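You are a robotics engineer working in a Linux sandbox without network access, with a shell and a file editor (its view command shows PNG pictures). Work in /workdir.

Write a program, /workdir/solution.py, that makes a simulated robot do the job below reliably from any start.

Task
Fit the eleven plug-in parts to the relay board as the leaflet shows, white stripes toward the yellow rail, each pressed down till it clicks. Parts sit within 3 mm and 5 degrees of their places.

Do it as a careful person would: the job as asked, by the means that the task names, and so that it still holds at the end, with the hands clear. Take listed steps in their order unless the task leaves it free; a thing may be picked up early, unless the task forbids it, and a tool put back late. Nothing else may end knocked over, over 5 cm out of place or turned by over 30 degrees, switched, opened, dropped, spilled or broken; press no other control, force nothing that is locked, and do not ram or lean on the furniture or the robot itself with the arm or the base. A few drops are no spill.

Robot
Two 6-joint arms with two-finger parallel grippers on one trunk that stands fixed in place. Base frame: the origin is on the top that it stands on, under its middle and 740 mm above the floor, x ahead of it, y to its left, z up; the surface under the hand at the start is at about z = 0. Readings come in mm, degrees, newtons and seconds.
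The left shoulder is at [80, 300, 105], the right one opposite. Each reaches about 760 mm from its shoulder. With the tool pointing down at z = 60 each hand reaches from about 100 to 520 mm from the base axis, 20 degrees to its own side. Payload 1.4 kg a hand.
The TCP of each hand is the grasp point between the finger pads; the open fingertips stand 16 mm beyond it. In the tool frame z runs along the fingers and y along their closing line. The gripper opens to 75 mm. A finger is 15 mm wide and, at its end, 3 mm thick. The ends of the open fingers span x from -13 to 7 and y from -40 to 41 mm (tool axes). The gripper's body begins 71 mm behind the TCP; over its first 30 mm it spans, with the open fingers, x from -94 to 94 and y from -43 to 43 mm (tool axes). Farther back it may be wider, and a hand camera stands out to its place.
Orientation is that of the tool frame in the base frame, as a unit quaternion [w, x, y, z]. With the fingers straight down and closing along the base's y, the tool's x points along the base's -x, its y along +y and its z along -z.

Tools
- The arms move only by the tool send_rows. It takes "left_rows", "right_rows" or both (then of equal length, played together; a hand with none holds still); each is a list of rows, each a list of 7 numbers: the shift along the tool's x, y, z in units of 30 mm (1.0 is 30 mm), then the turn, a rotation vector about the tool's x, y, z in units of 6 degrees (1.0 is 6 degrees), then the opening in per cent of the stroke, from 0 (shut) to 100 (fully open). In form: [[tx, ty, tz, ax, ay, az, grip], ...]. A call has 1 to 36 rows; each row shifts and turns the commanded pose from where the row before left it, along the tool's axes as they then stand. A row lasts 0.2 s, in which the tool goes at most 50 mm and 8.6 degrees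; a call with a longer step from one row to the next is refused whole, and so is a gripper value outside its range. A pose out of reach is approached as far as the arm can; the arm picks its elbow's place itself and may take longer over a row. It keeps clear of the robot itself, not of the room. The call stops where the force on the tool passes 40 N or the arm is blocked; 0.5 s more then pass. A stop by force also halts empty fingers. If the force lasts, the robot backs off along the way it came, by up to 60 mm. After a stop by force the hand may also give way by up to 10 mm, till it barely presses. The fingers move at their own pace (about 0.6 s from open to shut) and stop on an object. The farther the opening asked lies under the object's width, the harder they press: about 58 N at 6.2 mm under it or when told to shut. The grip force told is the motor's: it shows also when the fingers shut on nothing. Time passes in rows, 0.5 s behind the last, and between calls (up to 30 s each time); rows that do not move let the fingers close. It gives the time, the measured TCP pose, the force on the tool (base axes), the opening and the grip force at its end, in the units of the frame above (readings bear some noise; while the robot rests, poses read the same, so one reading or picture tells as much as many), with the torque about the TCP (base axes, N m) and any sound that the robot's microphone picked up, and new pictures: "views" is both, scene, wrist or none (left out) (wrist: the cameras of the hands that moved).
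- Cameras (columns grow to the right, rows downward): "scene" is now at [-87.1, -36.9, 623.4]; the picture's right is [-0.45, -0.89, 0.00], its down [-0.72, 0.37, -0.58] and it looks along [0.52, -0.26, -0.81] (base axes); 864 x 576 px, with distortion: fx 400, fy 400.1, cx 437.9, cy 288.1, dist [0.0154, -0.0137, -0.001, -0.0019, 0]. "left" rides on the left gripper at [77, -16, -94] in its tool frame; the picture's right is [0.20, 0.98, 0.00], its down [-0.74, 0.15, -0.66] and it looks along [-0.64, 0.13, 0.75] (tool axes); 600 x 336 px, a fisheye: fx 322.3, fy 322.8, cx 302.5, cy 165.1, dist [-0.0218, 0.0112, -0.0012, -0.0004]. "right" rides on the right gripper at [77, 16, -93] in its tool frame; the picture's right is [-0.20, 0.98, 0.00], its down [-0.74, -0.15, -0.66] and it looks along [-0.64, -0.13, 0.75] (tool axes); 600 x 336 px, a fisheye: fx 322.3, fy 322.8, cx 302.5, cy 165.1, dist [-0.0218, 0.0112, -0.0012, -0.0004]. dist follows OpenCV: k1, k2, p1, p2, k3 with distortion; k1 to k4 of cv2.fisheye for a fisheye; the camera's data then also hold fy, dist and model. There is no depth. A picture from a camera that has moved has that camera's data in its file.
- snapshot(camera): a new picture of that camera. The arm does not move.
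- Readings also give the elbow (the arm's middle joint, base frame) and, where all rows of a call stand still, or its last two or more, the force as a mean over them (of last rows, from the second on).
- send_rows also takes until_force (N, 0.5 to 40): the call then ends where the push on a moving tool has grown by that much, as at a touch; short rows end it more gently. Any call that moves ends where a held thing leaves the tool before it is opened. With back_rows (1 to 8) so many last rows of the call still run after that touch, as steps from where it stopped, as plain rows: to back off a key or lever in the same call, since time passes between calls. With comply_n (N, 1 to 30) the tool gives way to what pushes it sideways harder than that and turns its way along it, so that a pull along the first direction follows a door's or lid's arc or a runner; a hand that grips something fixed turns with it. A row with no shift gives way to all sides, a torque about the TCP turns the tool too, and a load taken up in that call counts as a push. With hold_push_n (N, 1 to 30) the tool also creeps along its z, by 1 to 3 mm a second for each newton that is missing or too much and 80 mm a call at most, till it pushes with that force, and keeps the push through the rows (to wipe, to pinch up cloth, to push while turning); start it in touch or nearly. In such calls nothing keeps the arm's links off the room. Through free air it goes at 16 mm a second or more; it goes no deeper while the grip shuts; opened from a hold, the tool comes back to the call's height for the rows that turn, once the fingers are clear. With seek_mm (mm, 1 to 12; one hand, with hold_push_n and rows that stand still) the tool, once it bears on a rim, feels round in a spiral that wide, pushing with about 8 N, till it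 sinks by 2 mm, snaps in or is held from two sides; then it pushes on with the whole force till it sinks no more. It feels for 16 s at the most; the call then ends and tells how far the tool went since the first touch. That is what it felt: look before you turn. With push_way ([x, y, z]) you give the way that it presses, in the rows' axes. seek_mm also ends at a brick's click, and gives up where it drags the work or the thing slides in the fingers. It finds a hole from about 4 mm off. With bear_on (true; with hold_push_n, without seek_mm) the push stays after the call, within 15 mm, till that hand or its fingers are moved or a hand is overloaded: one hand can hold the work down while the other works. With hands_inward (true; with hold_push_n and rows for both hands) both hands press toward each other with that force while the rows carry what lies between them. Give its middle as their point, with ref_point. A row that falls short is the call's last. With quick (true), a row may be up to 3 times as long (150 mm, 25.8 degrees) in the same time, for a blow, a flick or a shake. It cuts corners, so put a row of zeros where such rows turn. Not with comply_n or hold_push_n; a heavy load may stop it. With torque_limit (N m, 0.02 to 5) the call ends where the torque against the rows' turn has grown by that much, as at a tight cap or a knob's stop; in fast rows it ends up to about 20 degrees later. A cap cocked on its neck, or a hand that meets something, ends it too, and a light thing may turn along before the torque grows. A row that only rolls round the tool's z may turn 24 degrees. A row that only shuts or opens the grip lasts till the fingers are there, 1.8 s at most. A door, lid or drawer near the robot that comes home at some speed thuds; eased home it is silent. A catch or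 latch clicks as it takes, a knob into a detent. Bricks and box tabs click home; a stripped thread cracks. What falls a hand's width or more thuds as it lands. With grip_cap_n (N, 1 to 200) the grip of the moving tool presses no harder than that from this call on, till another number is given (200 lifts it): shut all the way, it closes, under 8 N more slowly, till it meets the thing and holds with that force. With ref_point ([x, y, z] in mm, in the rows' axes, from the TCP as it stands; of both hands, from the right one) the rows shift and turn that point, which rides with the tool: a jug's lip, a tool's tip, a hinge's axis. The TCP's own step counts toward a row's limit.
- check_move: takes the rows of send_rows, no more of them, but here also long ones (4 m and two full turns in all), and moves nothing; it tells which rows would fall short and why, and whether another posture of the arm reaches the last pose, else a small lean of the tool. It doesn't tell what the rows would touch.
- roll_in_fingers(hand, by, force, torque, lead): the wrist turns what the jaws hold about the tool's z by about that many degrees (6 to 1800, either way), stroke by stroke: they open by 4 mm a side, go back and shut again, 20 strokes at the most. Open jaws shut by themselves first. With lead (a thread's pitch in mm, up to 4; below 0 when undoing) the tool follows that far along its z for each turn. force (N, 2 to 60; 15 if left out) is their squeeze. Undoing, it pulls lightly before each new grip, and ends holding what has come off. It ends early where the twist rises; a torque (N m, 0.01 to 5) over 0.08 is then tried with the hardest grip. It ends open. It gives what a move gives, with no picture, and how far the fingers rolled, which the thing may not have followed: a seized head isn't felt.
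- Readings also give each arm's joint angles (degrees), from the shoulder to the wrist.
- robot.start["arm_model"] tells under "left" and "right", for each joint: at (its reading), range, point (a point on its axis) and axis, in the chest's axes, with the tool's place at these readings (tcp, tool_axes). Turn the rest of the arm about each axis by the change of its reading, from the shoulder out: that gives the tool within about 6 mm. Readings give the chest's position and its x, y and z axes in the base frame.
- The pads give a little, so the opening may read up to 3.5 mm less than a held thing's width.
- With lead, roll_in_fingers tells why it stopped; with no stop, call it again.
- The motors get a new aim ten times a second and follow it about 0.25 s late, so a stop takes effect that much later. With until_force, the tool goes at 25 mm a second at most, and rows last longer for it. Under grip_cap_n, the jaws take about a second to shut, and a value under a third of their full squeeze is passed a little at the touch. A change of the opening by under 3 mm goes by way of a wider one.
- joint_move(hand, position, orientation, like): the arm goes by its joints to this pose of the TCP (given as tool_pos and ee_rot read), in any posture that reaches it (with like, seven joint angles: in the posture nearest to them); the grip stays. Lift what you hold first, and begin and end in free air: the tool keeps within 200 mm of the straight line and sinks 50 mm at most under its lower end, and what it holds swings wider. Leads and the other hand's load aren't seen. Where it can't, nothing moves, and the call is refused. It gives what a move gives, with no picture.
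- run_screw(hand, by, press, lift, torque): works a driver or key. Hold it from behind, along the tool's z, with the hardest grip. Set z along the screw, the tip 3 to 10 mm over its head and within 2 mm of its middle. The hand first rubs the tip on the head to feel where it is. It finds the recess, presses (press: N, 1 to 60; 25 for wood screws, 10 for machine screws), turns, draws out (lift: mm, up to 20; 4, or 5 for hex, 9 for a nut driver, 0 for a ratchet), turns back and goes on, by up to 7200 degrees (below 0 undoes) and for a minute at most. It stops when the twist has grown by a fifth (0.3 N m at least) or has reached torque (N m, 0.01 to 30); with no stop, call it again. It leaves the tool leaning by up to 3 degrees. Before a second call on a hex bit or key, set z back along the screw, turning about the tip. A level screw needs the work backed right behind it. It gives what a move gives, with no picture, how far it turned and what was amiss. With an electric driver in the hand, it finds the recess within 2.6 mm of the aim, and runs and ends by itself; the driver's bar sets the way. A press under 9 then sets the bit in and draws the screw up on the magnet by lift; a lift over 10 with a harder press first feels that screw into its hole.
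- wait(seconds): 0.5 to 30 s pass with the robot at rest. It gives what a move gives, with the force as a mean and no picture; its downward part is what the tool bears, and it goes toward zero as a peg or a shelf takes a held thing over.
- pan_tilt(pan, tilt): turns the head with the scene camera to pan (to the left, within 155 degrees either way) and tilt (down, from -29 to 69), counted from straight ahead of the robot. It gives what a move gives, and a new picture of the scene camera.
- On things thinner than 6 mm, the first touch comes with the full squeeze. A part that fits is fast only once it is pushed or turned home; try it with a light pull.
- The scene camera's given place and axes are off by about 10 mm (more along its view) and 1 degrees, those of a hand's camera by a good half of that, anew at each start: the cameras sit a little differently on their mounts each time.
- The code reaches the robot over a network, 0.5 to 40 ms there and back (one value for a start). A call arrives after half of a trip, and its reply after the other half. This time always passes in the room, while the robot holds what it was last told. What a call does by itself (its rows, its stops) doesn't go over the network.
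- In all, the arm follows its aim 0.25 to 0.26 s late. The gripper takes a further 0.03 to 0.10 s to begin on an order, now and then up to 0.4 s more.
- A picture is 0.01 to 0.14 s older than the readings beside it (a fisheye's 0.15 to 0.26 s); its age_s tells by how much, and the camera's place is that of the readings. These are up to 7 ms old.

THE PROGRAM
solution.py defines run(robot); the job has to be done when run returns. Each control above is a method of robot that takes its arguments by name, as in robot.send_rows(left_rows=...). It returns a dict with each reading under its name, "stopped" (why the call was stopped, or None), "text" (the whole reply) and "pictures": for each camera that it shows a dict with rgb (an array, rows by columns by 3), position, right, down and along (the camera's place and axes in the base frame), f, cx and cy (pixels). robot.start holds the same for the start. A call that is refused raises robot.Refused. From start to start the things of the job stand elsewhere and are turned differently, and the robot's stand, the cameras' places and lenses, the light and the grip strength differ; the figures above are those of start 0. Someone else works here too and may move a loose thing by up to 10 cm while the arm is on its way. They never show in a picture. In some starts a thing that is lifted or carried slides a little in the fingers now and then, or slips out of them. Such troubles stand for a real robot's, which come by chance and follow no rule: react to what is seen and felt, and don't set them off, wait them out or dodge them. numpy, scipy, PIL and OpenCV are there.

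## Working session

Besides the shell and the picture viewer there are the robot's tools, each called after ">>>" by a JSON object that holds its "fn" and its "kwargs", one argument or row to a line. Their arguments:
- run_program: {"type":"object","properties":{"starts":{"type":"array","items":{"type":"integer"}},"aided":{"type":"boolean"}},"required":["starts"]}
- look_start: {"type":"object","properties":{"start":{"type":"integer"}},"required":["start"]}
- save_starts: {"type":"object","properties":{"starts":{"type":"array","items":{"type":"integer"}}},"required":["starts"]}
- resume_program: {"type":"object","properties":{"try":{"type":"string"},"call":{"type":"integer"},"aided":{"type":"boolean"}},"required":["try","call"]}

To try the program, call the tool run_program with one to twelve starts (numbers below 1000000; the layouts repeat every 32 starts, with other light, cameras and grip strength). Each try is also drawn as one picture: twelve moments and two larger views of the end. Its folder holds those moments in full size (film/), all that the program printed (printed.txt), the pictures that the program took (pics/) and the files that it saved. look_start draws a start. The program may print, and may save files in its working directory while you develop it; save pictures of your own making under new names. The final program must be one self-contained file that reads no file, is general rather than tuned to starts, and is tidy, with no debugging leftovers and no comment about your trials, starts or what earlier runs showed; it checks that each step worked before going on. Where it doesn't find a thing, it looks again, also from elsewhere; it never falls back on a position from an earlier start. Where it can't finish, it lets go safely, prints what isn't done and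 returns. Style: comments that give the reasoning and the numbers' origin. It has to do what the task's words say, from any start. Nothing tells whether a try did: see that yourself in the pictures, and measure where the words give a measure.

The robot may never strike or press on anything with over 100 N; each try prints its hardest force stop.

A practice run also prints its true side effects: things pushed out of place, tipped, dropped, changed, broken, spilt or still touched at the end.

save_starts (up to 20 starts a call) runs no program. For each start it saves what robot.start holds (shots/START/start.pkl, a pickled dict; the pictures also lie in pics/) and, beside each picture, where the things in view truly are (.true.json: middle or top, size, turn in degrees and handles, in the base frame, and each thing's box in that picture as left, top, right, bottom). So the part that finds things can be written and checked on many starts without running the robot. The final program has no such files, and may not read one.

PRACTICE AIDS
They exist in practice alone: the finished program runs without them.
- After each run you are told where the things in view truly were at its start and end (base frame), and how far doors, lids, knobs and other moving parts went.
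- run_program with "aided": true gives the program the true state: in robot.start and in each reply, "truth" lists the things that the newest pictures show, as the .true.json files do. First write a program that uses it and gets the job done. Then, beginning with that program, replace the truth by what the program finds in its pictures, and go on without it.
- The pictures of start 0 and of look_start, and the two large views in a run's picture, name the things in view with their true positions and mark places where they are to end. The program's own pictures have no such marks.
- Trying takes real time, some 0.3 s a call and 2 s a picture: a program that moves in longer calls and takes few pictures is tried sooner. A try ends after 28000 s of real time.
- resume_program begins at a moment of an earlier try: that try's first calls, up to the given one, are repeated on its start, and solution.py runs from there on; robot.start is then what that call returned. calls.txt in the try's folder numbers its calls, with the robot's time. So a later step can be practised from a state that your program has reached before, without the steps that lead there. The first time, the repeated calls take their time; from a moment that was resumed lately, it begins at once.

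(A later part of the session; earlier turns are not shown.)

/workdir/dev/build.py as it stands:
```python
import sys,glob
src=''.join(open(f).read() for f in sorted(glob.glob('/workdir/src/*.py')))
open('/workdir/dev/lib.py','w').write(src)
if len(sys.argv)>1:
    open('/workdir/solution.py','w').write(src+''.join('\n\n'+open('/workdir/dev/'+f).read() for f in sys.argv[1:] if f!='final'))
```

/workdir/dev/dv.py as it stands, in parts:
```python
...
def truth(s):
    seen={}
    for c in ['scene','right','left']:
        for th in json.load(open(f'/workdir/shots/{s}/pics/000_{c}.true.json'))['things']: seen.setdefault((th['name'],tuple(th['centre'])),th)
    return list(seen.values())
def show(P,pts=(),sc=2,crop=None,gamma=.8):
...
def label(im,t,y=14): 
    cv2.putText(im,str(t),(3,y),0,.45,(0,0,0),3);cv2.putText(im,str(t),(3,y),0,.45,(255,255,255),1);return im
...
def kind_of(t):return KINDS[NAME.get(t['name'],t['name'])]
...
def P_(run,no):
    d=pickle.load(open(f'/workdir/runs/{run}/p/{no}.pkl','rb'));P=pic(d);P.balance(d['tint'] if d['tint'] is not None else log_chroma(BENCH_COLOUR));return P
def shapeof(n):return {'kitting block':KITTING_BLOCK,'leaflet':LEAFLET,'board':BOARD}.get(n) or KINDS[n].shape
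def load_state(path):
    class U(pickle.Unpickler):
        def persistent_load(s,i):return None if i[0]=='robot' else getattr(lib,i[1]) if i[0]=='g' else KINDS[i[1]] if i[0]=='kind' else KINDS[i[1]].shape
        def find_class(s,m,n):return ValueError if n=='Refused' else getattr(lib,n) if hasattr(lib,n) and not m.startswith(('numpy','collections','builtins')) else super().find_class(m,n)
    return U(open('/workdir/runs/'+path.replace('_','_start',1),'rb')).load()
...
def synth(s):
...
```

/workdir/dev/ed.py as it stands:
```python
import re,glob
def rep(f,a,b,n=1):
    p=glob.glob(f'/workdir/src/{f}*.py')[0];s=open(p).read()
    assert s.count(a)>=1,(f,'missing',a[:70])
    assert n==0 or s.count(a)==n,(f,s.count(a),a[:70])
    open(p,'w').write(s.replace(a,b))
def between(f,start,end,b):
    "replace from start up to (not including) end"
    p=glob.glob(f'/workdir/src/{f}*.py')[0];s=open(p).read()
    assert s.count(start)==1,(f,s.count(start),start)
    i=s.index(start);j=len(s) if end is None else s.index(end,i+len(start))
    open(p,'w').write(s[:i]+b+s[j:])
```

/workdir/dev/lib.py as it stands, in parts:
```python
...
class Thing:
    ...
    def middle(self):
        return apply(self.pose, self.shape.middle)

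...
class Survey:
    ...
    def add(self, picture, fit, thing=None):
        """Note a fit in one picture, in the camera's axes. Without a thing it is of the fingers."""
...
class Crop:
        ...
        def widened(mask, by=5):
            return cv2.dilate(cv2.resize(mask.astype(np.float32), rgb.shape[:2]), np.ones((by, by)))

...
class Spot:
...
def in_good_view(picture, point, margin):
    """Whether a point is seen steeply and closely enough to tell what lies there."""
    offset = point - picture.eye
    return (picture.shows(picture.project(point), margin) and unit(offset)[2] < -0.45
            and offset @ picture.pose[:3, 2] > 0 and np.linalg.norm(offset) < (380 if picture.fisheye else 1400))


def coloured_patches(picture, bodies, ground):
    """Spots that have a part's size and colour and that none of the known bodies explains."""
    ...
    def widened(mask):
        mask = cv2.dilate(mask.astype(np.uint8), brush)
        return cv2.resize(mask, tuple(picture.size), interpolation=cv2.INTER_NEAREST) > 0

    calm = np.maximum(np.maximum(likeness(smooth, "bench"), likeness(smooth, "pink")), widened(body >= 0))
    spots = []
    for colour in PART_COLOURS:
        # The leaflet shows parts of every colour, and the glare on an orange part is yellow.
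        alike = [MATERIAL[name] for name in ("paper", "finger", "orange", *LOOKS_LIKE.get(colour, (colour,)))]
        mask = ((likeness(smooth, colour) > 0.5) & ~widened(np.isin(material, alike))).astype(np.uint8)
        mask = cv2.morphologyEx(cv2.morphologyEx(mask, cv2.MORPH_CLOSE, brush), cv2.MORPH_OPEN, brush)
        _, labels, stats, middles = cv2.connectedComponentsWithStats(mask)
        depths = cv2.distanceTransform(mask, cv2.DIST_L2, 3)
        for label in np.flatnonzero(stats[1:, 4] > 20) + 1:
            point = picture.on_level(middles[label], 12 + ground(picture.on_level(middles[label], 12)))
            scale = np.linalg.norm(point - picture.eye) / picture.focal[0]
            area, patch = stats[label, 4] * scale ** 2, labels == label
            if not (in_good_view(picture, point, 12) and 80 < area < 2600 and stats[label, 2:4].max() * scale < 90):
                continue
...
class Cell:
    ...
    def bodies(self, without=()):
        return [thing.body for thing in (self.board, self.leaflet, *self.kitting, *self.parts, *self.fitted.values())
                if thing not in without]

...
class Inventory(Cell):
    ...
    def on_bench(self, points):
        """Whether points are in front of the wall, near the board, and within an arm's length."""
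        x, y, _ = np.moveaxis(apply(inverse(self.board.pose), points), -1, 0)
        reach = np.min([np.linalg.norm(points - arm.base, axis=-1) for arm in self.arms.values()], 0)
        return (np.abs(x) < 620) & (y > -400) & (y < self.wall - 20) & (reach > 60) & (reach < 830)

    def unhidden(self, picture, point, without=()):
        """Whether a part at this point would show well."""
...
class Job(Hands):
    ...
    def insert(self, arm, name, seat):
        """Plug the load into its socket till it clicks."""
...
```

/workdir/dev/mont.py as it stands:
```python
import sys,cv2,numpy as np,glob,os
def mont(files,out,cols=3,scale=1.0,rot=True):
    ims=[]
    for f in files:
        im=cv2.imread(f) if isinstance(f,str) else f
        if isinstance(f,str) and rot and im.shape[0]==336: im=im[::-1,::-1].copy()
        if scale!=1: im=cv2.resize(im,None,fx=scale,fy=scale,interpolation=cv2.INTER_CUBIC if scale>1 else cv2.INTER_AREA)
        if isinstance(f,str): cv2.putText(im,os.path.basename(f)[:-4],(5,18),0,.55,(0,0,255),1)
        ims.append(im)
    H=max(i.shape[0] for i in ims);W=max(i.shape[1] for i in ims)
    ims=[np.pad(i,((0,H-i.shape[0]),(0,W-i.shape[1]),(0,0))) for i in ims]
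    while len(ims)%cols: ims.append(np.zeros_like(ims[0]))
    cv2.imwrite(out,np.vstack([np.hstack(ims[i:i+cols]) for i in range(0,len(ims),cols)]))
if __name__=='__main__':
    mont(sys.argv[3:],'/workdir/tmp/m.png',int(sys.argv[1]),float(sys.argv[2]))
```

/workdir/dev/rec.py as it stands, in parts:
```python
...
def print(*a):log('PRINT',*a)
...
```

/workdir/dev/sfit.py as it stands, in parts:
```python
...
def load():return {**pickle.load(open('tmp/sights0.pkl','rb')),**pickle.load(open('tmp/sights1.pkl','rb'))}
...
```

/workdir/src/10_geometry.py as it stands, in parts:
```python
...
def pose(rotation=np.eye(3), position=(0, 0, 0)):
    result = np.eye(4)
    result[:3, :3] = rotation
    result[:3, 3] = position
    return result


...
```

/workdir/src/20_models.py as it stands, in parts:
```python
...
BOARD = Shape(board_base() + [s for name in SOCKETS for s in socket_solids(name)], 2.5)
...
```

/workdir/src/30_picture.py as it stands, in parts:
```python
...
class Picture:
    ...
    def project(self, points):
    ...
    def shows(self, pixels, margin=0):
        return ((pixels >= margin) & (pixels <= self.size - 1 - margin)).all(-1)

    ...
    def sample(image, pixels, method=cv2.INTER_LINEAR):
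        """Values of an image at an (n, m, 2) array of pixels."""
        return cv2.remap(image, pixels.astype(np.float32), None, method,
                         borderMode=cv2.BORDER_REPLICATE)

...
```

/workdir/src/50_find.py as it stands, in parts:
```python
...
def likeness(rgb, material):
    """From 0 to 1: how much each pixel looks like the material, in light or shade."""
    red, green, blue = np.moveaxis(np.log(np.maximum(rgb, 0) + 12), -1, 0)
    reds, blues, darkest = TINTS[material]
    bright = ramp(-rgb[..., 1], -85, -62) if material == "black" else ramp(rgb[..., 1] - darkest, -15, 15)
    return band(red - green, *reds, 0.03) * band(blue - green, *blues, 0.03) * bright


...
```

```bash
cd /workdir; export OMP_NUM_THREADS=1 OPENBLAS_NUM_THREADS=1; cat > tmp/a1.py <<'E'
import sys;sys.path.insert(0,'/workdir/dev')
from dv import *
run='043_start96'
pt=np.array([130,91,13.])
ims=[]
for no in range(1,147):
    try:P=P_(run,no)
    except Exception as e:continue
    uv=P.project(pt)
    if P.shows(uv) and (pt-P.eye)@P.pose[:3,2]>0:
        print(no,P.camera,P.by[-3:],uv,in_good_view(P,pt,12),np.linalg.norm(pt-P.eye), P.sample(P.rgb,uv), likeness(P.sample(P.rgb,uv),'green'))
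        ims.append(label(show(P,[uv],3,(uv,40)),f'{no} {P.camera}'))
while len(ims)%6:ims.append(ims[0]*0)
cv2.imwrite('tmp/m.png',np.vstack([np.hstack(ims[i:i+6]) for i in range(0,len(ims),6)]))
E
python3 tmp/a1.py; sed -n 1,110p src/30_picture.py
```

```text
# ----------------------------------------------------------------------------------------- pictures

# Brightness, red against green and yellow against blue, weighted to like noise.
OPPONENT = np.array([[1 / 3, 1 / 3, 1 / 3], [0.9, -0.9, 0], [0.375, 0.375, -0.75]], np.float32)


def log_chroma(rgb):
    logs = np.log(np.asarray(rgb, np.float32) + 4)
    return np.stack([logs[..., 0] - logs[..., 1], logs[..., 2] - logs[..., 1]], -1)


class Picture:
    """A picture with its lens and its camera's pose; `fingers` are the bodies that hide it."""

    def __init__(self, data, arm=None):
        self.raw = data["rgb"]
        self.size = np.array(self.raw.shape[1::-1])
        self.fisheye = data["model"] == "fisheye"
        self.focal = np.array([data["f"], data["fy"]])
        self.centre = np.array([data["cx"], data["cy"]])
        self.distortion = np.array(data["dist"], float)
        axes = np.array([data["right"], data["down"], data["along"]]).T
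        self.pose = self.told = pose(Rotation.from_matrix(axes).as_matrix(), data["position"])
        self.camera, self.fingers = "scene", []
        if arm:
            self.camera, self.read, self.causes = arm.hand, arm.read, arm.causes(arm.read)
            self.finger_shape = finger_shape(round(arm.width, 1))

    @property
    def eye(self):
        return self.pose[:3, 3]

    def project(self, points):
        local = (np.asarray(points, float) - self.eye) @ self.pose[:3, :3]
        k = self.distortion
        if self.fisheye:
            radius = np.hypot(local[..., 0], local[..., 1]) + 1e-9
            angle = np.arctan2(radius, local[..., 2])
            a2 = angle * angle
            bent = angle * (1 + a2 * (k[0] + a2 * (k[1] + a2 * (k[2] + a2 * k[3]))))
            return local[..., :2] * (bent / radius)[..., None] * self.focal + self.centre
        x, y = np.moveaxis(local[..., :2] / np.maximum(local[..., 2:], 1e-3), -1, 0)
        r2 = np.minimum(x * x + y * y, 3)
        gain = 1 + r2 * (k[0] + r2 * (k[1] + r2 * k[4]))
        flat = np.stack([x * gain + 2 * k[2] * x * y + k[3] * (r2 + 2 * x * x),
                         y * gain + 2 * k[3] * x * y + k[2] * (r2 + 2 * y * y)], -1)
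        return flat * self.focal + self.centre

    def rays(self, pixels):
        pixels = np.asarray(pixels, float)
        matrix = np.array([[self.focal[0], 0, self.centre[0]],
                           [0, self.focal[1], self.centre[1]], [0, 0, 1]])
        undistort = cv2.fisheye.undistortPoints if self.fisheye else cv2.undistortPoints
        flat = undistort(np.ascontiguousarray(pixels.reshape(-1, 1, 2)), matrix, self.distortion)
        local = unit(np.c_[flat[:, 0], np.ones(len(flat))])
        return (local @ self.pose[:3, :3].T).reshape(*pixels.shape[:-1], 3)

    def on_level(self, pixels, z):
        rays = self.rays(pixels)
        return self.eye + rays * ((z - self.eye[2]) / np.minimum(rays[..., 2:], -1e-3))

    def shows(self, pixels, margin=0):
        return ((pixels >= margin) & (pixels <= self.size - 1 - margin)).all(-1)

    @staticmethod
    def sample(image, pixels, method=cv2.INTER_LINEAR):
        """Values of an image at an (n, m, 2) array of pixels."""
        return cv2.remap(image, pixels.astype(np.float32), None, method,
                         borderMode=cv2.BORDER_REPLICATE)

    def bench_tint(self, points):
        """The commonest chroma at these points, most of which are on bare bench."""
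        pixels = self.project(points[:, None])
        colours = self.sample(self.raw, pixels)[self.shows(pixels)]
        chroma = log_chroma(colours[colours.mean(1) > 65])
        # Colour casts move the bench by up to 0.2; the pink blocks and the board lie farther.
        chroma = chroma[np.abs(chroma - log_chroma(BENCH_COLOUR)).max(1) < 0.25]
        if len(chroma) < 30:
            return None
        tint = np.median(chroma, 0)
        for radius in (0.1, 0.05, 0.03):
            distance = np.linalg.norm(chroma - tint, axis=1)
            tint = np.median(chroma[distance <= max(radius, distance.min())], 0)
        return tint

    def balance(self, tint):
        """Scale the colours so that the bench gets BENCH_COLOUR. A camera keeps its tint, but
        sets its exposure anew for each picture."""
        few = self.raw[::4, ::4].reshape(-1, 3)
        bench = few[(np.linalg.norm(log_chroma(few) - tint, axis=1) < 0.05) & (few[:, 1] > 50)]
        level = np.percentile(bench[:, 1], 60) if len(bench) > 150 else 150.0
        seen = (level + 4) * np.exp([tint[0], 0, tint[1]]) - 4
        self.rgb = self.raw * (BENCH_COLOUR / seen).astype(np.float32)
        self.features = cv2.GaussianBlur(self.rgb @ OPPONENT.T, (0, 0), 0.6)


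# -------------------------------------------------------------------------- fitting shapes to edges

def glare_on(picture, bodies, material):
    """The colour of the first body's top, if a lamp that is mirrored in it has washed it out."""
    shape, frame = bodies[0]
    points = apply(frame, 0.4 * shape.middle + 0.6 * shape.edge_points[::4])
    _, body, met, normal = cast(bodies, picture.eye, unit(points - picture.eye))
    points = points[(body == 0) & (met == MATERIAL[material]) & (normal[:, 2] > 0.8)]
    if len(points) < 6:
        return None
    seen = np.median(picture.sample(picture.rgb, picture.project(points[None]))[0], 0)
    washed = seen.min() / seen.max() > min(MATERIALS[material]) / max(MATERIALS[material]) + 0.15Traceback (most recent call last):
  File "/workdir/tmp/a1.py", line 11, in <module>
    print(no,P.camera,P.by[-3:],uv,in_good_view(P,pt,12),np.linalg.norm(pt-P.eye), P.sample(P.rgb,uv), likeness(P.sample(P.rgb,uv),'green'))
                                                                                   ~~~~~~~~^^^^^^^^^^
  File "/workdir/dev/lib.py", line 497, in sample
    return cv2.remap(image, pixels.astype(np.float32), None, method,
           ~~~~~~~~~^^^^^^^^^^^^^^^^^^^^^^^^^^^^^^^^^^^^^^^^^^^^^^^^
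                     borderMode=cv2.BORDER_REPLICATE)
                     ^^^^^^^^^^^^^^^^^^^^^^^^^^^^^^^^
cv2.error: OpenCV(4.12.0) /io/opencv/modules/imgproc/src/imgwarp.cpp:1821: error: (-215:Assertion failed) ((map1.type() == CV_32FC2 || map1.type() == CV_16SC2) && map2.empty()) || (map1.type() == CV_32FC1 && map2.type() == CV_32FC1) in function 'remap'
```

```bash
cd /workdir; export OMP_NUM_THREADS=1 OPENBLAS_NUM_THREADS=1; sed -i 's/P.sample(P.rgb,uv)/P.sample(P.rgb,uv[None,None])[0,0]/g' tmp/a1.py; python3 tmp/a1.py; grep -n "def likeness" -A32 src/*.py | cut -d- -f3- | cut -c1-160
```

```text
1 scene ['work', 'assemble', 'first_look'] [301.44 467.89] True 662.8911599953645 [ 97.71 113.94 119.95] 0.0
4 scene ['new', 'look_round', 'overlook'] [239.22 549.81] True 670.9484758518342 [105.01 122.96 129.7 ] 0.0
5 scene ['new', 'look_round', 'overlook'] [380.59 369.07] True 642.9762742802404 [103.85 119.24 126.24] 0.0
14 scene ['new', 'look_round', 'overlook'] [244.93 546.47] True 668.6529735851782 [104.38 121.78 129.36] 0.0
15 scene ['new', 'look_round', 'overlook'] [377.81 368.55] True 645.1635718328174 [102.59 118.51 125.94] 0.0
18 right ['new', 'inspect', 'snap'] [525.01 231.76] False 544.1057661054799 [123.02 147.4  144.65] 0.0
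32 right ['new', 'inspect', 'snap'] [444.51 147.7 ] False 298.5985087386125 [130.25 148.46 156.63] 0.0
40 right ['new', 'inspect', 'snap'] [574.96 157.83] False 706.3596614069927 [143.75 161.53 168.19] 0.0
42 right ['new', 'inspect', 'snap'] [507.93 276.48] False 669.5802524487964 [135.27 152.14 159.88] 0.0
45 right ['new', 'inspect', 'snap'] [342.32 213.58] False 363.3432861205645 [134.98 153.59 161.18] 0.0
46 right ['pick', 'reach_for', 'snap'] [519.9  185.46] False 294.3445251312761 [134.37 156.19 163.04] 0.0
47 right ['deliver', 'look_at_load', 'snap'] [523.31 186.61] False 293.9563413097877 [137.72 158.33 166.42] 0.0
56 right ['new', 'inspect', 'snap'] [280.16 199.38] False 364.96664065918185 [139.49 154.78 160.63] 0.0
57 right ['new', 'inspect', 'snap'] [483.94 133.51] False 337.55406344331436 [134.39 152.49 159.08] 0.0
59 right ['pick', 'reach_for', 'snap'] [199.32 278.93] False 349.66528069205344 [45.88 40.77 38.07] 0.0
60 right ['deliver', 'look_at_load', 'snap'] [198.28 280.76] False 347.72868251537284 [45.6  39.62 37.38] 0.0
65 right ['new', 'inspect', 'snap'] [583.74 147.22] False 509.3009459927087 [123.87 146.12 143.88] 0.0
71 scene ['new', 'look_round', 'overlook'] [245.02 547.15] True 667.4409577149878 [107.9  123.73 130.31] 0.0
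72 scene ['new', 'look_round', 'overlook'] [377.36 369.29] True 643.4273899638232 [102.87 118.38 125.62] 0.0
80 left ['new', 'inspect', 'snap'] [ 84.93 168.16] False 359.4444177148821 [128.71 146.   155.02] 0.0
83 right ['aim', 'look_at_load', 'snap'] [490.09 195.31] False 592.8884151463511 [142.72 158.89 164.9 ] 0.0
84 right ['aim', 'look_at_load', 'snap'] [492.65 201.84] False 591.691535157225 [143.74 159.49 168.04] 0.0
85 right ['deliver', 'insert', 'snap'] [491.98 196.62] False 591.4629526892634 [139.67 155.25 161.39] 0.0
109 scene ['new', 'look_round', 'overlook'] [244.54 549.25] True 665.7436993410263 [106.97 123.05 130.75] 0.0
110 scene ['new', 'look_round', 'overlook'] [377.56 370.05] True 641.4461812127412 [107.11 123.92 131.07] 0.0
121 right ['find', 'look_down', 'snap'] [418.74 160.32] True 346.58374384620754 [37.88 37.01 35.56] 0.0
131 right ['find', 'look_down', 'snap'] [468.63 313.86] False 666.5997743532073 [47.28 45.77 45.19] 0.0
142 left ['find', 'look_down', 'snap'] [339.91  85.32] True 222.5225936679718 [112.23 128.26 136.79] 0.0
src/50_find.py:24:def likeness(rgb, material):
    """From 0 to 1: how much each pixel looks like the material, in light or shade."""
    red, green, blue = np.moveaxis(np.log(np.maximum(rgb, 0) + 12), -1, 0)
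    reds, blues, darkest = TINTS[material]
    bright = ramp(-rgb[..., 1], -85, -62) if material == "black" else ramp(rgb[..., 1] - darkest, -15, 15)
    return band(red - green, *reds, 0.03) * band(blue - green, *blues, 0.03) * bright


def loose_likeness(rgb, colour, on_block=0.0):
    """Where a lamp is mirrored in a part, its colour is washed out to half or less. Red then
    looks like the kitting blocks' pink, which tells nothing where a block is behind it."""
    lifted = np.maximum(rgb, 0) + 12
    grey, pink = lifted.mean(-1, keepdims=True), likeness(rgb, "pink")
    deepened = grey * (lifted / grey) ** 2.2 - 12
    pale = np.maximum(likeness(deepened, colour) * (colour != "black"), pink * (colour == "red"))
    return np.maximum(likeness(rgb, colour), 0.6 * pale * (1 - likeness(rgb, "bench")) * (1 - on_block * pink))


def lay_template(picture, patches, low, high, yaws, cell):
    """Score a flat pattern at every place between the corners `low` and `high` and at every
    yaw. A patch is (material, z, weight, rectangles). Gives the scores, xs and ys."""
    half = int(max(np.hypot(max(map(abs, xs)), max(map(abs, ys)))
                   for *_, rectangles in patches for xs, ys in rectangles) / cell) + 1
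    xs, ys = (np.arange(a - half * cell, b + half * cell + 1e-6, cell) for a, b in zip(low, high))
    grid = np.stack(np.meshgrid(xs, ys, indexing="ij"), -1)
    maps = []
    for material, z, _, _ in patches:
        points = np.dstack([grid, np.full(grid.shape[:2], z)])
        pixels = picture.project(points)
        seen = picture.shows(pixels)
        if picture.fingers:
            rays = unit(points - picture.eye).reshape(-1, 3)
            seen &= cast(picture.fingers, picture.eye, rays)[1].reshape(seen.shape) < 0
```

View /workdir/tmp/m.png

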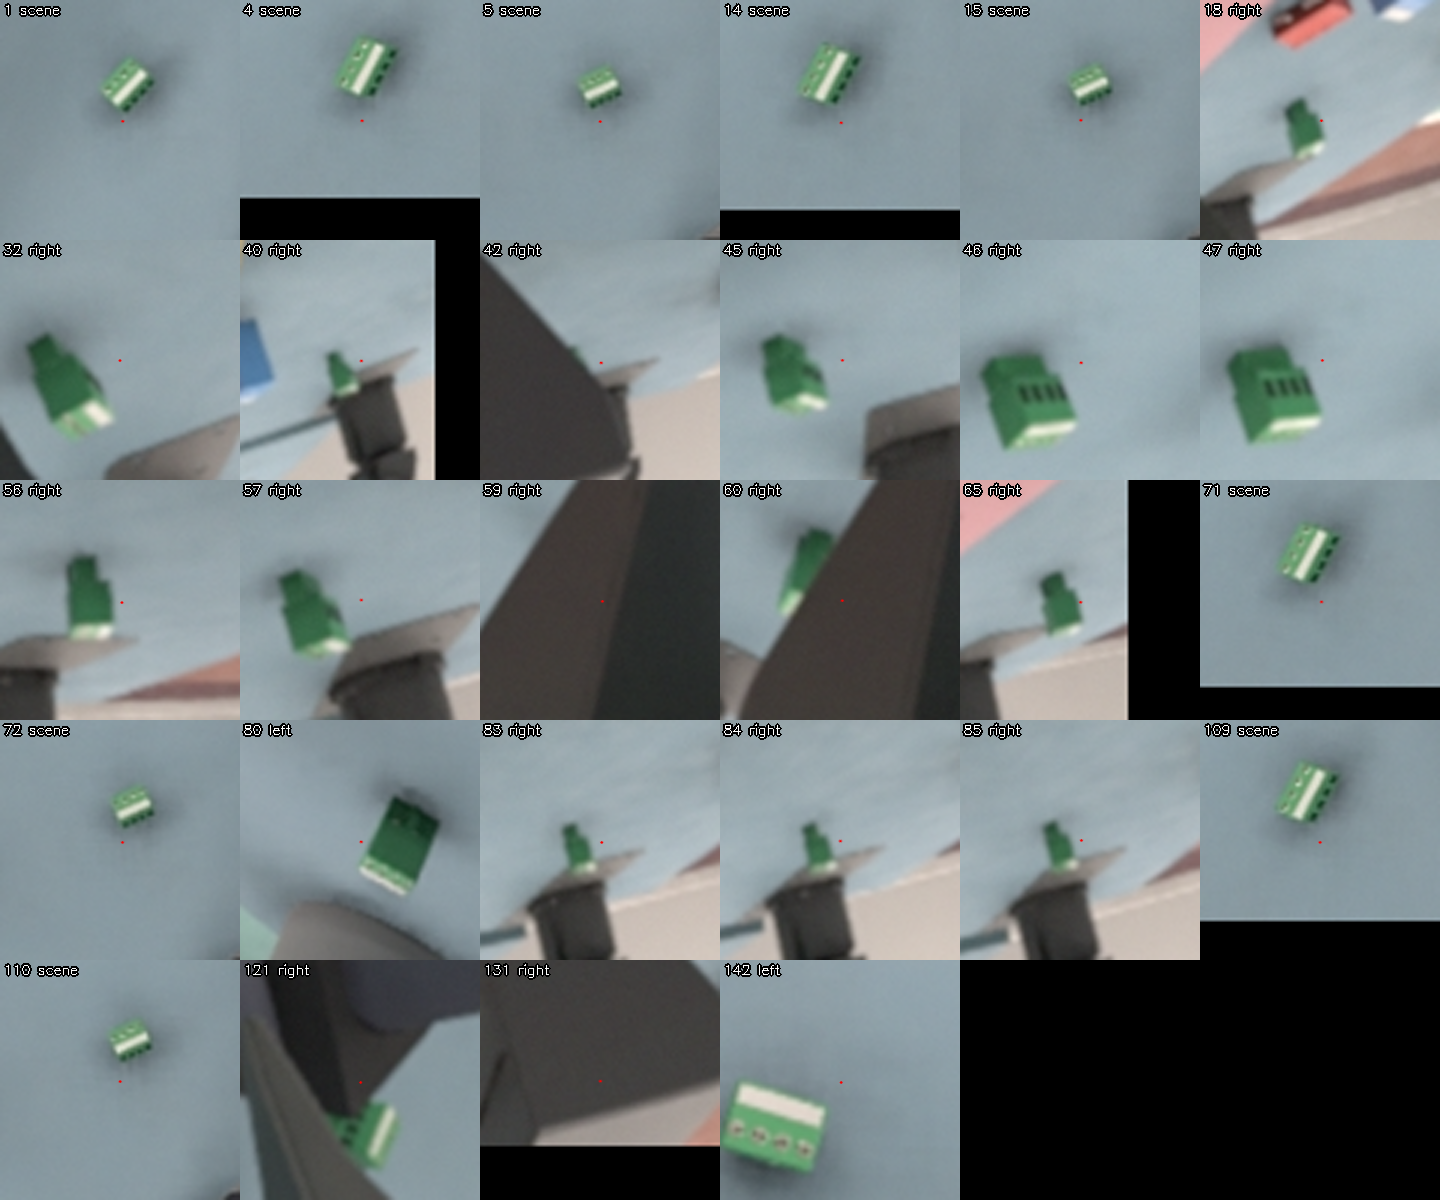

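```bash
cd /workdir; export OMP_NUM_THREADS=1 OPENBLAS_NUM_THREADS=1; python3 - <<'E'
import sys;sys.path.insert(0,'/workdir/dev')
from dv import *
for t in truth(0):print(t['name'],t['centre'],t.get('yaw'),t.get('tilt'))
E
ls runs/043_start96/film; cat runs/043_start96/printed.txt | tail -5; ls runs/043_start96
```

```text
blue relay [231.0, -101.0, 19.0] 160.0 0
orange relay [473.0, -132.0, 19.0] -178.0 0
orange relay [359.0, 140.0, 19.0] -80.0 0
blue relay [538.0, -545.0, 19.0] -112.0 0
red fuse [211.0, -27.0, 5.0] -118.0 88
yellow fuse [386.0, -443.0, 9.0] 86.0 88
processor module [465.0, -698.0, 13.0] -38.0 0
plug-in buzzer [463.0, -197.0, 16.0] 47.0 0
three-way terminal block [344.0, -440.0, 17.0] -149.0 0
six-way terminal block [329.0, -723.0, 13.0] -167.0 0
four-way terminal block [130.0, 91.0, 13.0] -64.0 0
kitting block [325.0, -570.0, 6.0] -90.0 0
kitting block [325.0, -30.0, 6.0] -90.0 0
00_0s.png
01_75s.png
02_157s.png
03_354s.png
04_613s.png
05_841s.png
06_917s.png
07_1138s.png
08_1414s.png
09_1663s.png
10_1678s.png
11_1956s.png
calls.pkl
calls.txt
film
film.png
log.txt
notes.pkl
p
pics
printed.txt
solution.py
state106.pkl
state150.pkl
state233.pkl
state280.pkl
state316.pkl
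state32.pkl
state378.pkl
state431.pkl
state460.pkl
state497.pkl
state614.pkl
state70.pkl
state738.pkl
state850.pkl
```

```bash
cd /workdir; export OMP_NUM_THREADS=1 OPENBLAS_NUM_THREADS=1; sed -n 1,24p src/50_find.py; cat > tmp/a2.py <<'E'
import sys;sys.path.insert(0,'/workdir/dev')
from dv import *
run='043_start96'
job=load_state('043_96/state497.pkl')[0]
pt=np.array([142,98,20.])
ims=[]
for no in (1,4,5,109,110,142):
    P=P_(run,no);uv=P.project(pt)
    smooth=cv2.GaussianBlur(P.rgb,(0,0),.7);L=likeness(smooth,'green')
    brush=np.ones((5,5) if P.fisheye else (3,3));m=(L>.5).astype(np.uint8)
    m2=cv2.morphologyEx(cv2.morphologyEx(m,cv2.MORPH_CLOSE,brush),cv2.MORPH_OPEN,brush)
    r=40;o=np.round(uv).astype(int)-r
    cut=lambda a:cv2.resize(np.pad(a,r)[o[1]+r:o[1]+3*r,o[0]+r:o[0]+3*r].astype(np.float32),None,fx=3,fy=3,interpolation=cv2.INTER_NEAREST)
    g=lambda a:np.repeat((cut(a)*255).astype(np.uint8)[...,None],3,2)
    ims.append(np.vstack([show(P,[],3,(uv,40)),g(L),g(m2)]))
    print(no,[(s.colour,s.middle.round(),round(s.area)) for s in coloured_patches(P,job.bodies(),job.ground) if s.colour=='green'])
cv2.imwrite('tmp/m.png',np.hstack(ims))
E
python3 tmp/a2.py; grep -n "terminal" -B1 -A14 src/22_parts.py | head -90
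```

```text
# ----------------------------------------------------------------------------- finding the fixtures

def ramp(value, low, high):
    return np.clip((value - low) / (high - low), 0, 1)


def band(value, low, high, soft):
    return ramp(np.minimum(value - low, high - value), -soft, soft)


# Ranges of log(red / green) and of log(blue / green), and the least green value.
TINTS = {"pcb": ((-3, -0.42), (-3, -0.2), 0), "rail": ((-0.03, 0.38), (-3, -0.55), 0),
         "pink": ((0.17, 0.5), (-0.08, 0.12), 35), "beige": ((0.02, 0.35), (-0.4, -0.09), 40),
         "bench": ((-0.22, -0.07), (-0.02, 0.14), 42), "paper": ((-0.04, 0.12), (-0.2, 0.0), 100),
         "sign": ((-3, -0.6), (0.25, 3), 0), "white": ((-0.12, 0.16), (-0.25, 0.03), 120),
         "orange": ((0.3, 0.65), (-3, -0.35), 0), "yellow": ((0.0, 0.3), (-3, -0.55), 30),
         "red": ((0.6, 3), (-0.35, 0.1), 0), "purple": ((0.08, 0.7), (0.26, 3), 0),
         "blue": ((-0.7, -0.28), (0.16, 0.5), 25), "green": ((-3, -0.36), (-0.65, -0.19), 0),
         "black": ((-0.1, 0.16), (-0.16, 0.1), -20)}


def likeness(rgb, material):
1 []
4 [('green', array([154.,  83.,  12.]), 153)]
5 []
109 [('green', array([157.,  92.,  12.]), 85)]
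110 []
142 []
32-
33:def terminal_solids(ways):
34-    half = 2.5 * ways
35-    solids = [box("green", span(0, half), span(0, 7.1), (9.9, 26)), stripe(half - 0.6, (-6.8, -2.55), 26),
36-              box("green", span(0, half), (-3.4, 5), (0, 9.9)), box("green", span(0, 1.1), (5, 6.75), (0, 9.9))]
37-    for x in 5 * np.arange(ways) - 2.5 * (ways - 1):
38-        solids += [box("hole", span(x, 1.5), (-7.2, -6), (12.5, 18.5)),
39-                   cylinder("pins", x, 2.8, 1.9, (25, 26.1), 6)]
40-    return solids
41-
42-
43-def spread_directions(count):
44-    heights = 1 - (2 * np.arange(count) + 1) / count
45-    angles = np.arange(count) * np.pi * (3 - 5 ** 0.5)
46-    rings = np.sqrt(1 - heights ** 2)
47-    return np.c_[rings * np.cos(angles), rings * np.sin(angles), heights]
--
111-    *(Kind(f"{colour} relay", colour, relay_solids(colour)) for colour in ("blue", "orange")),
112:    *(Kind(f"{ways}-way terminal block", "green", terminal_solids(ways)) for ways in (3, 4, 6)))}
113-# The leaflet's steps 2 to 5, in its order (step 1 shows the bare board).
114-STEPS = [{"BZ1": "buzzer", "U1": "processor module"},
115-         {"F1": "red fuse", "F2": "yellow fuse"},
116-         {"K1": "blue relay", "K2": "orange relay", "K3": "orange relay", "K4": "blue relay"},
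117:         {"X1": "3-way terminal block", "X2": "6-way terminal block", "X3": "4-way terminal block"}]
118-PARTS = {name: kind for step in STEPS for name, kind in step.items()}
119-
120-
121-def seat_of(name, kind):
122-    """A part's pose on the board when it is home in the named socket, and the height of the
123-    socket's rim in the part's frame."""
124-    x, y, _, _, rim, _ = SOCKETS[name]
125-    underside = kind.shape.solids[0][1][:, 2].min()
126:    # A terminal block's plug, which is 0.8 mm off its middle, ends 2 mm over the PCB.
127-    place = (x, y - 0.8, PCB_TOP + 2) if name[0] == "X" else (x, y, SOCKET_FLOOR - underside)
128-    return pose(position=place), PCB_TOP + rim - place[2]
```

View /workdir/tmp/m.png

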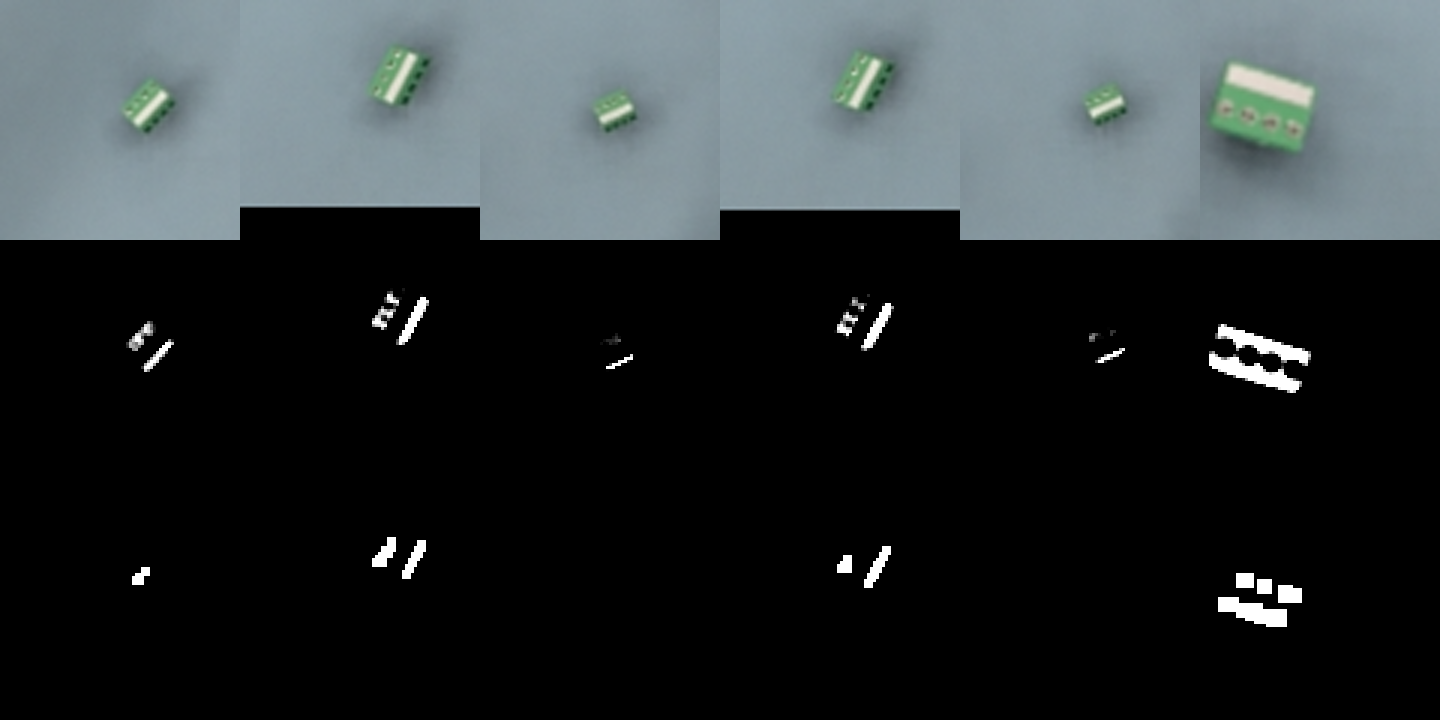

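```bash
cd /workdir; export OMP_NUM_THREADS=1 OPENBLAS_NUM_THREADS=1; cp dev/lib.py dev/lib_old.py; python3 - <<'E'
import sys;sys.path.insert(0,'dev')
from ed import *
rep('54','''        mask = ((likeness(smooth, colour) > 0.5) & ~widened(np.isin(material, alike))).astype(np.uint8)
''','''        mask = (likeness(smooth, colour) > 0.5) & ~widened(np.isin(material, alike))
        if colour == "green":
            # Seen from above, a terminal block is mostly stripe and screws. They count as its own.
            pale = (likeness(smooth, "pale green") > 0.5) & (calm < 0.5)
            green = cv2.morphologyEx((mask | pale).astype(np.uint8), cv2.MORPH_OPEN, np.ones((2, 2)))
            mask |= (cv2.morphologyEx(green, cv2.MORPH_CLOSE, np.ones(2 * np.array(brush.shape) + 1)) > 0) & (calm < 0.5)
        mask = mask.astype(np.uint8)
''')
rep('50','''         "black": ((-0.1, 0.16), (-0.16, 0.1), -20)}''','''         "pale green": ((-3, -0.14), (-0.65, -0.14), 70), "black": ((-0.1, 0.16), (-0.16, 0.1), -20)}''')
E
python3 dev/build.py rec.py; python3 tmp/a2.py; ls -d runs/*/p | wc -l; ls -d runs/*/p | tr '\n' ' '
```

```text
1 [('green', array([145.,  85.,  12.]), 578)]
4 [('green', array([ 356., -464.,   12.]), 226), ('green', array([147.,  79.,  12.]), 908)]
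5 [('green', array([150.,  91.,  12.]), 376)]
109 [('green', array([150.,  85.,  12.]), 898)]
110 [('green', array([153.,  85.,  12.]), 347)]
142 [('green', array([150.,  89.,  12.]), 253)]
64
runs/011_start0/p runs/011_start17/p runs/014_start18/p runs/014_start21/p runs/014_start29/p runs/014_start30/p runs/015_start1/p runs/015_start17/p runs/016_start0/p runs/016_start1/p runs/016_start2/p runs/016_start26/p runs/016_start4/p runs/016_start5/p runs/017_start1/p runs/017_start4/p runs/017_start5/p runs/018_start4/p runs/021_start0/p runs/021_start18/p runs/021_start21/p runs/021_start26/p runs/021_start29/p runs/021_start30/p runs/023_start21/p runs/024_start29/p runs/026_start10/p runs/026_start13/p runs/026_start15/p runs/026_start19/p runs/026_start32/p runs/026_start53/p runs/027_start10/p runs/027_start13/p runs/027_start15/p runs/027_start19/p runs/027_start32/p runs/027_start53/p runs/028_start13/p runs/030_start19/p runs/031_start19/p runs/032_start19/p runs/033_start18/p runs/033_start21/p runs/033_start29/p runs/034_start18/p runs/035_start18/p runs/036_start74/p runs/036_start80/p runs/036_start89/p runs/036_start95/p runs/037_start34/p runs/037_start47/p runs/037_start54/p runs/037_start59/p runs/037_start62/p runs/038_start54/p runs/040_start54/p runs/041_start54/p runs/042_start54/p runs/043_start100/p runs/043_start102/p runs/043_start115/p runs/043_start96/p 
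```

```bash
cd /workdir; export OMP_NUM_THREADS=1 OPENBLAS_NUM_THREADS=1; cat > tmp/a3.py <<'E'
import sys;sys.path.insert(0,'/workdir/dev')
from dv import *
import collections
runs=[r.split('/')[1] for r in sorted(glob.glob('runs/*/p'))]
miss=[];false=[];tot=0;seen=set()
for run in runs:
    s=int(run.split('start')[1])
    if s in seen or run<'014':continue
    job=synth(s%32);T=[t for t in truth(s%32) if t['name'] not in('kitting block','leaflet') and 'board' not in t['name']]
    nos=[]
    for no in range(2,22):
        try:d=pickle.load(open(f'runs/{run}/p/{no}.pkl','rb'))
        except Exception:continue
        if d['camera']=='scene' and 'look_round' in d['by']:nos.append(no)
    if len(nos)<6:continue
    seen.add(s)
    for no in nos[3:6]:
        P=P_(run,no)
        bodies=[(shapeof(n),t) for n,t in P.things if n in('leaflet','kitting block')]+[(BOARD,P.board)]
        S=[x for x in coloured_patches(P,bodies,job.ground) if job.on_bench(x.middle)]
        for t in T:
            c=np.array(t['centre']);k=kind_of(t)
            if job.unhidden(P,c,job.parts):
                tot+=1
                if not any(x.colour==k.colour and np.linalg.norm(x.middle[:2]-c[:2])<45 for x in S):
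                    miss.append(label(show(P,[],2,(P.project(c),40)),f'{s} {no} {k.name[:9]}'))
        for x in S:
            if not any(x.colour==kind_of(t).colour and np.linalg.norm(x.middle[:2]-t['centre'][:2])<45 for t in T):
                false.append(label(show(P,[P.project(x.middle)],2,(P.project(x.middle),40)),f'F {s} {no} {x.colour}'))
print(len(seen),tot,len(miss),len(false))
ims=miss+false
while len(ims)%10:ims.append(ims[0]*0)
cv2.imwrite('tmp/m.png',np.vstack([np.hstack(ims[i:i+10]) for i in range(0,len(ims),10)]))
E
time python3 tmp/a3.py
```

```text
30 850 26 10
real	0m28.286s
user	0m25.496s
sys	0m2.420s
```

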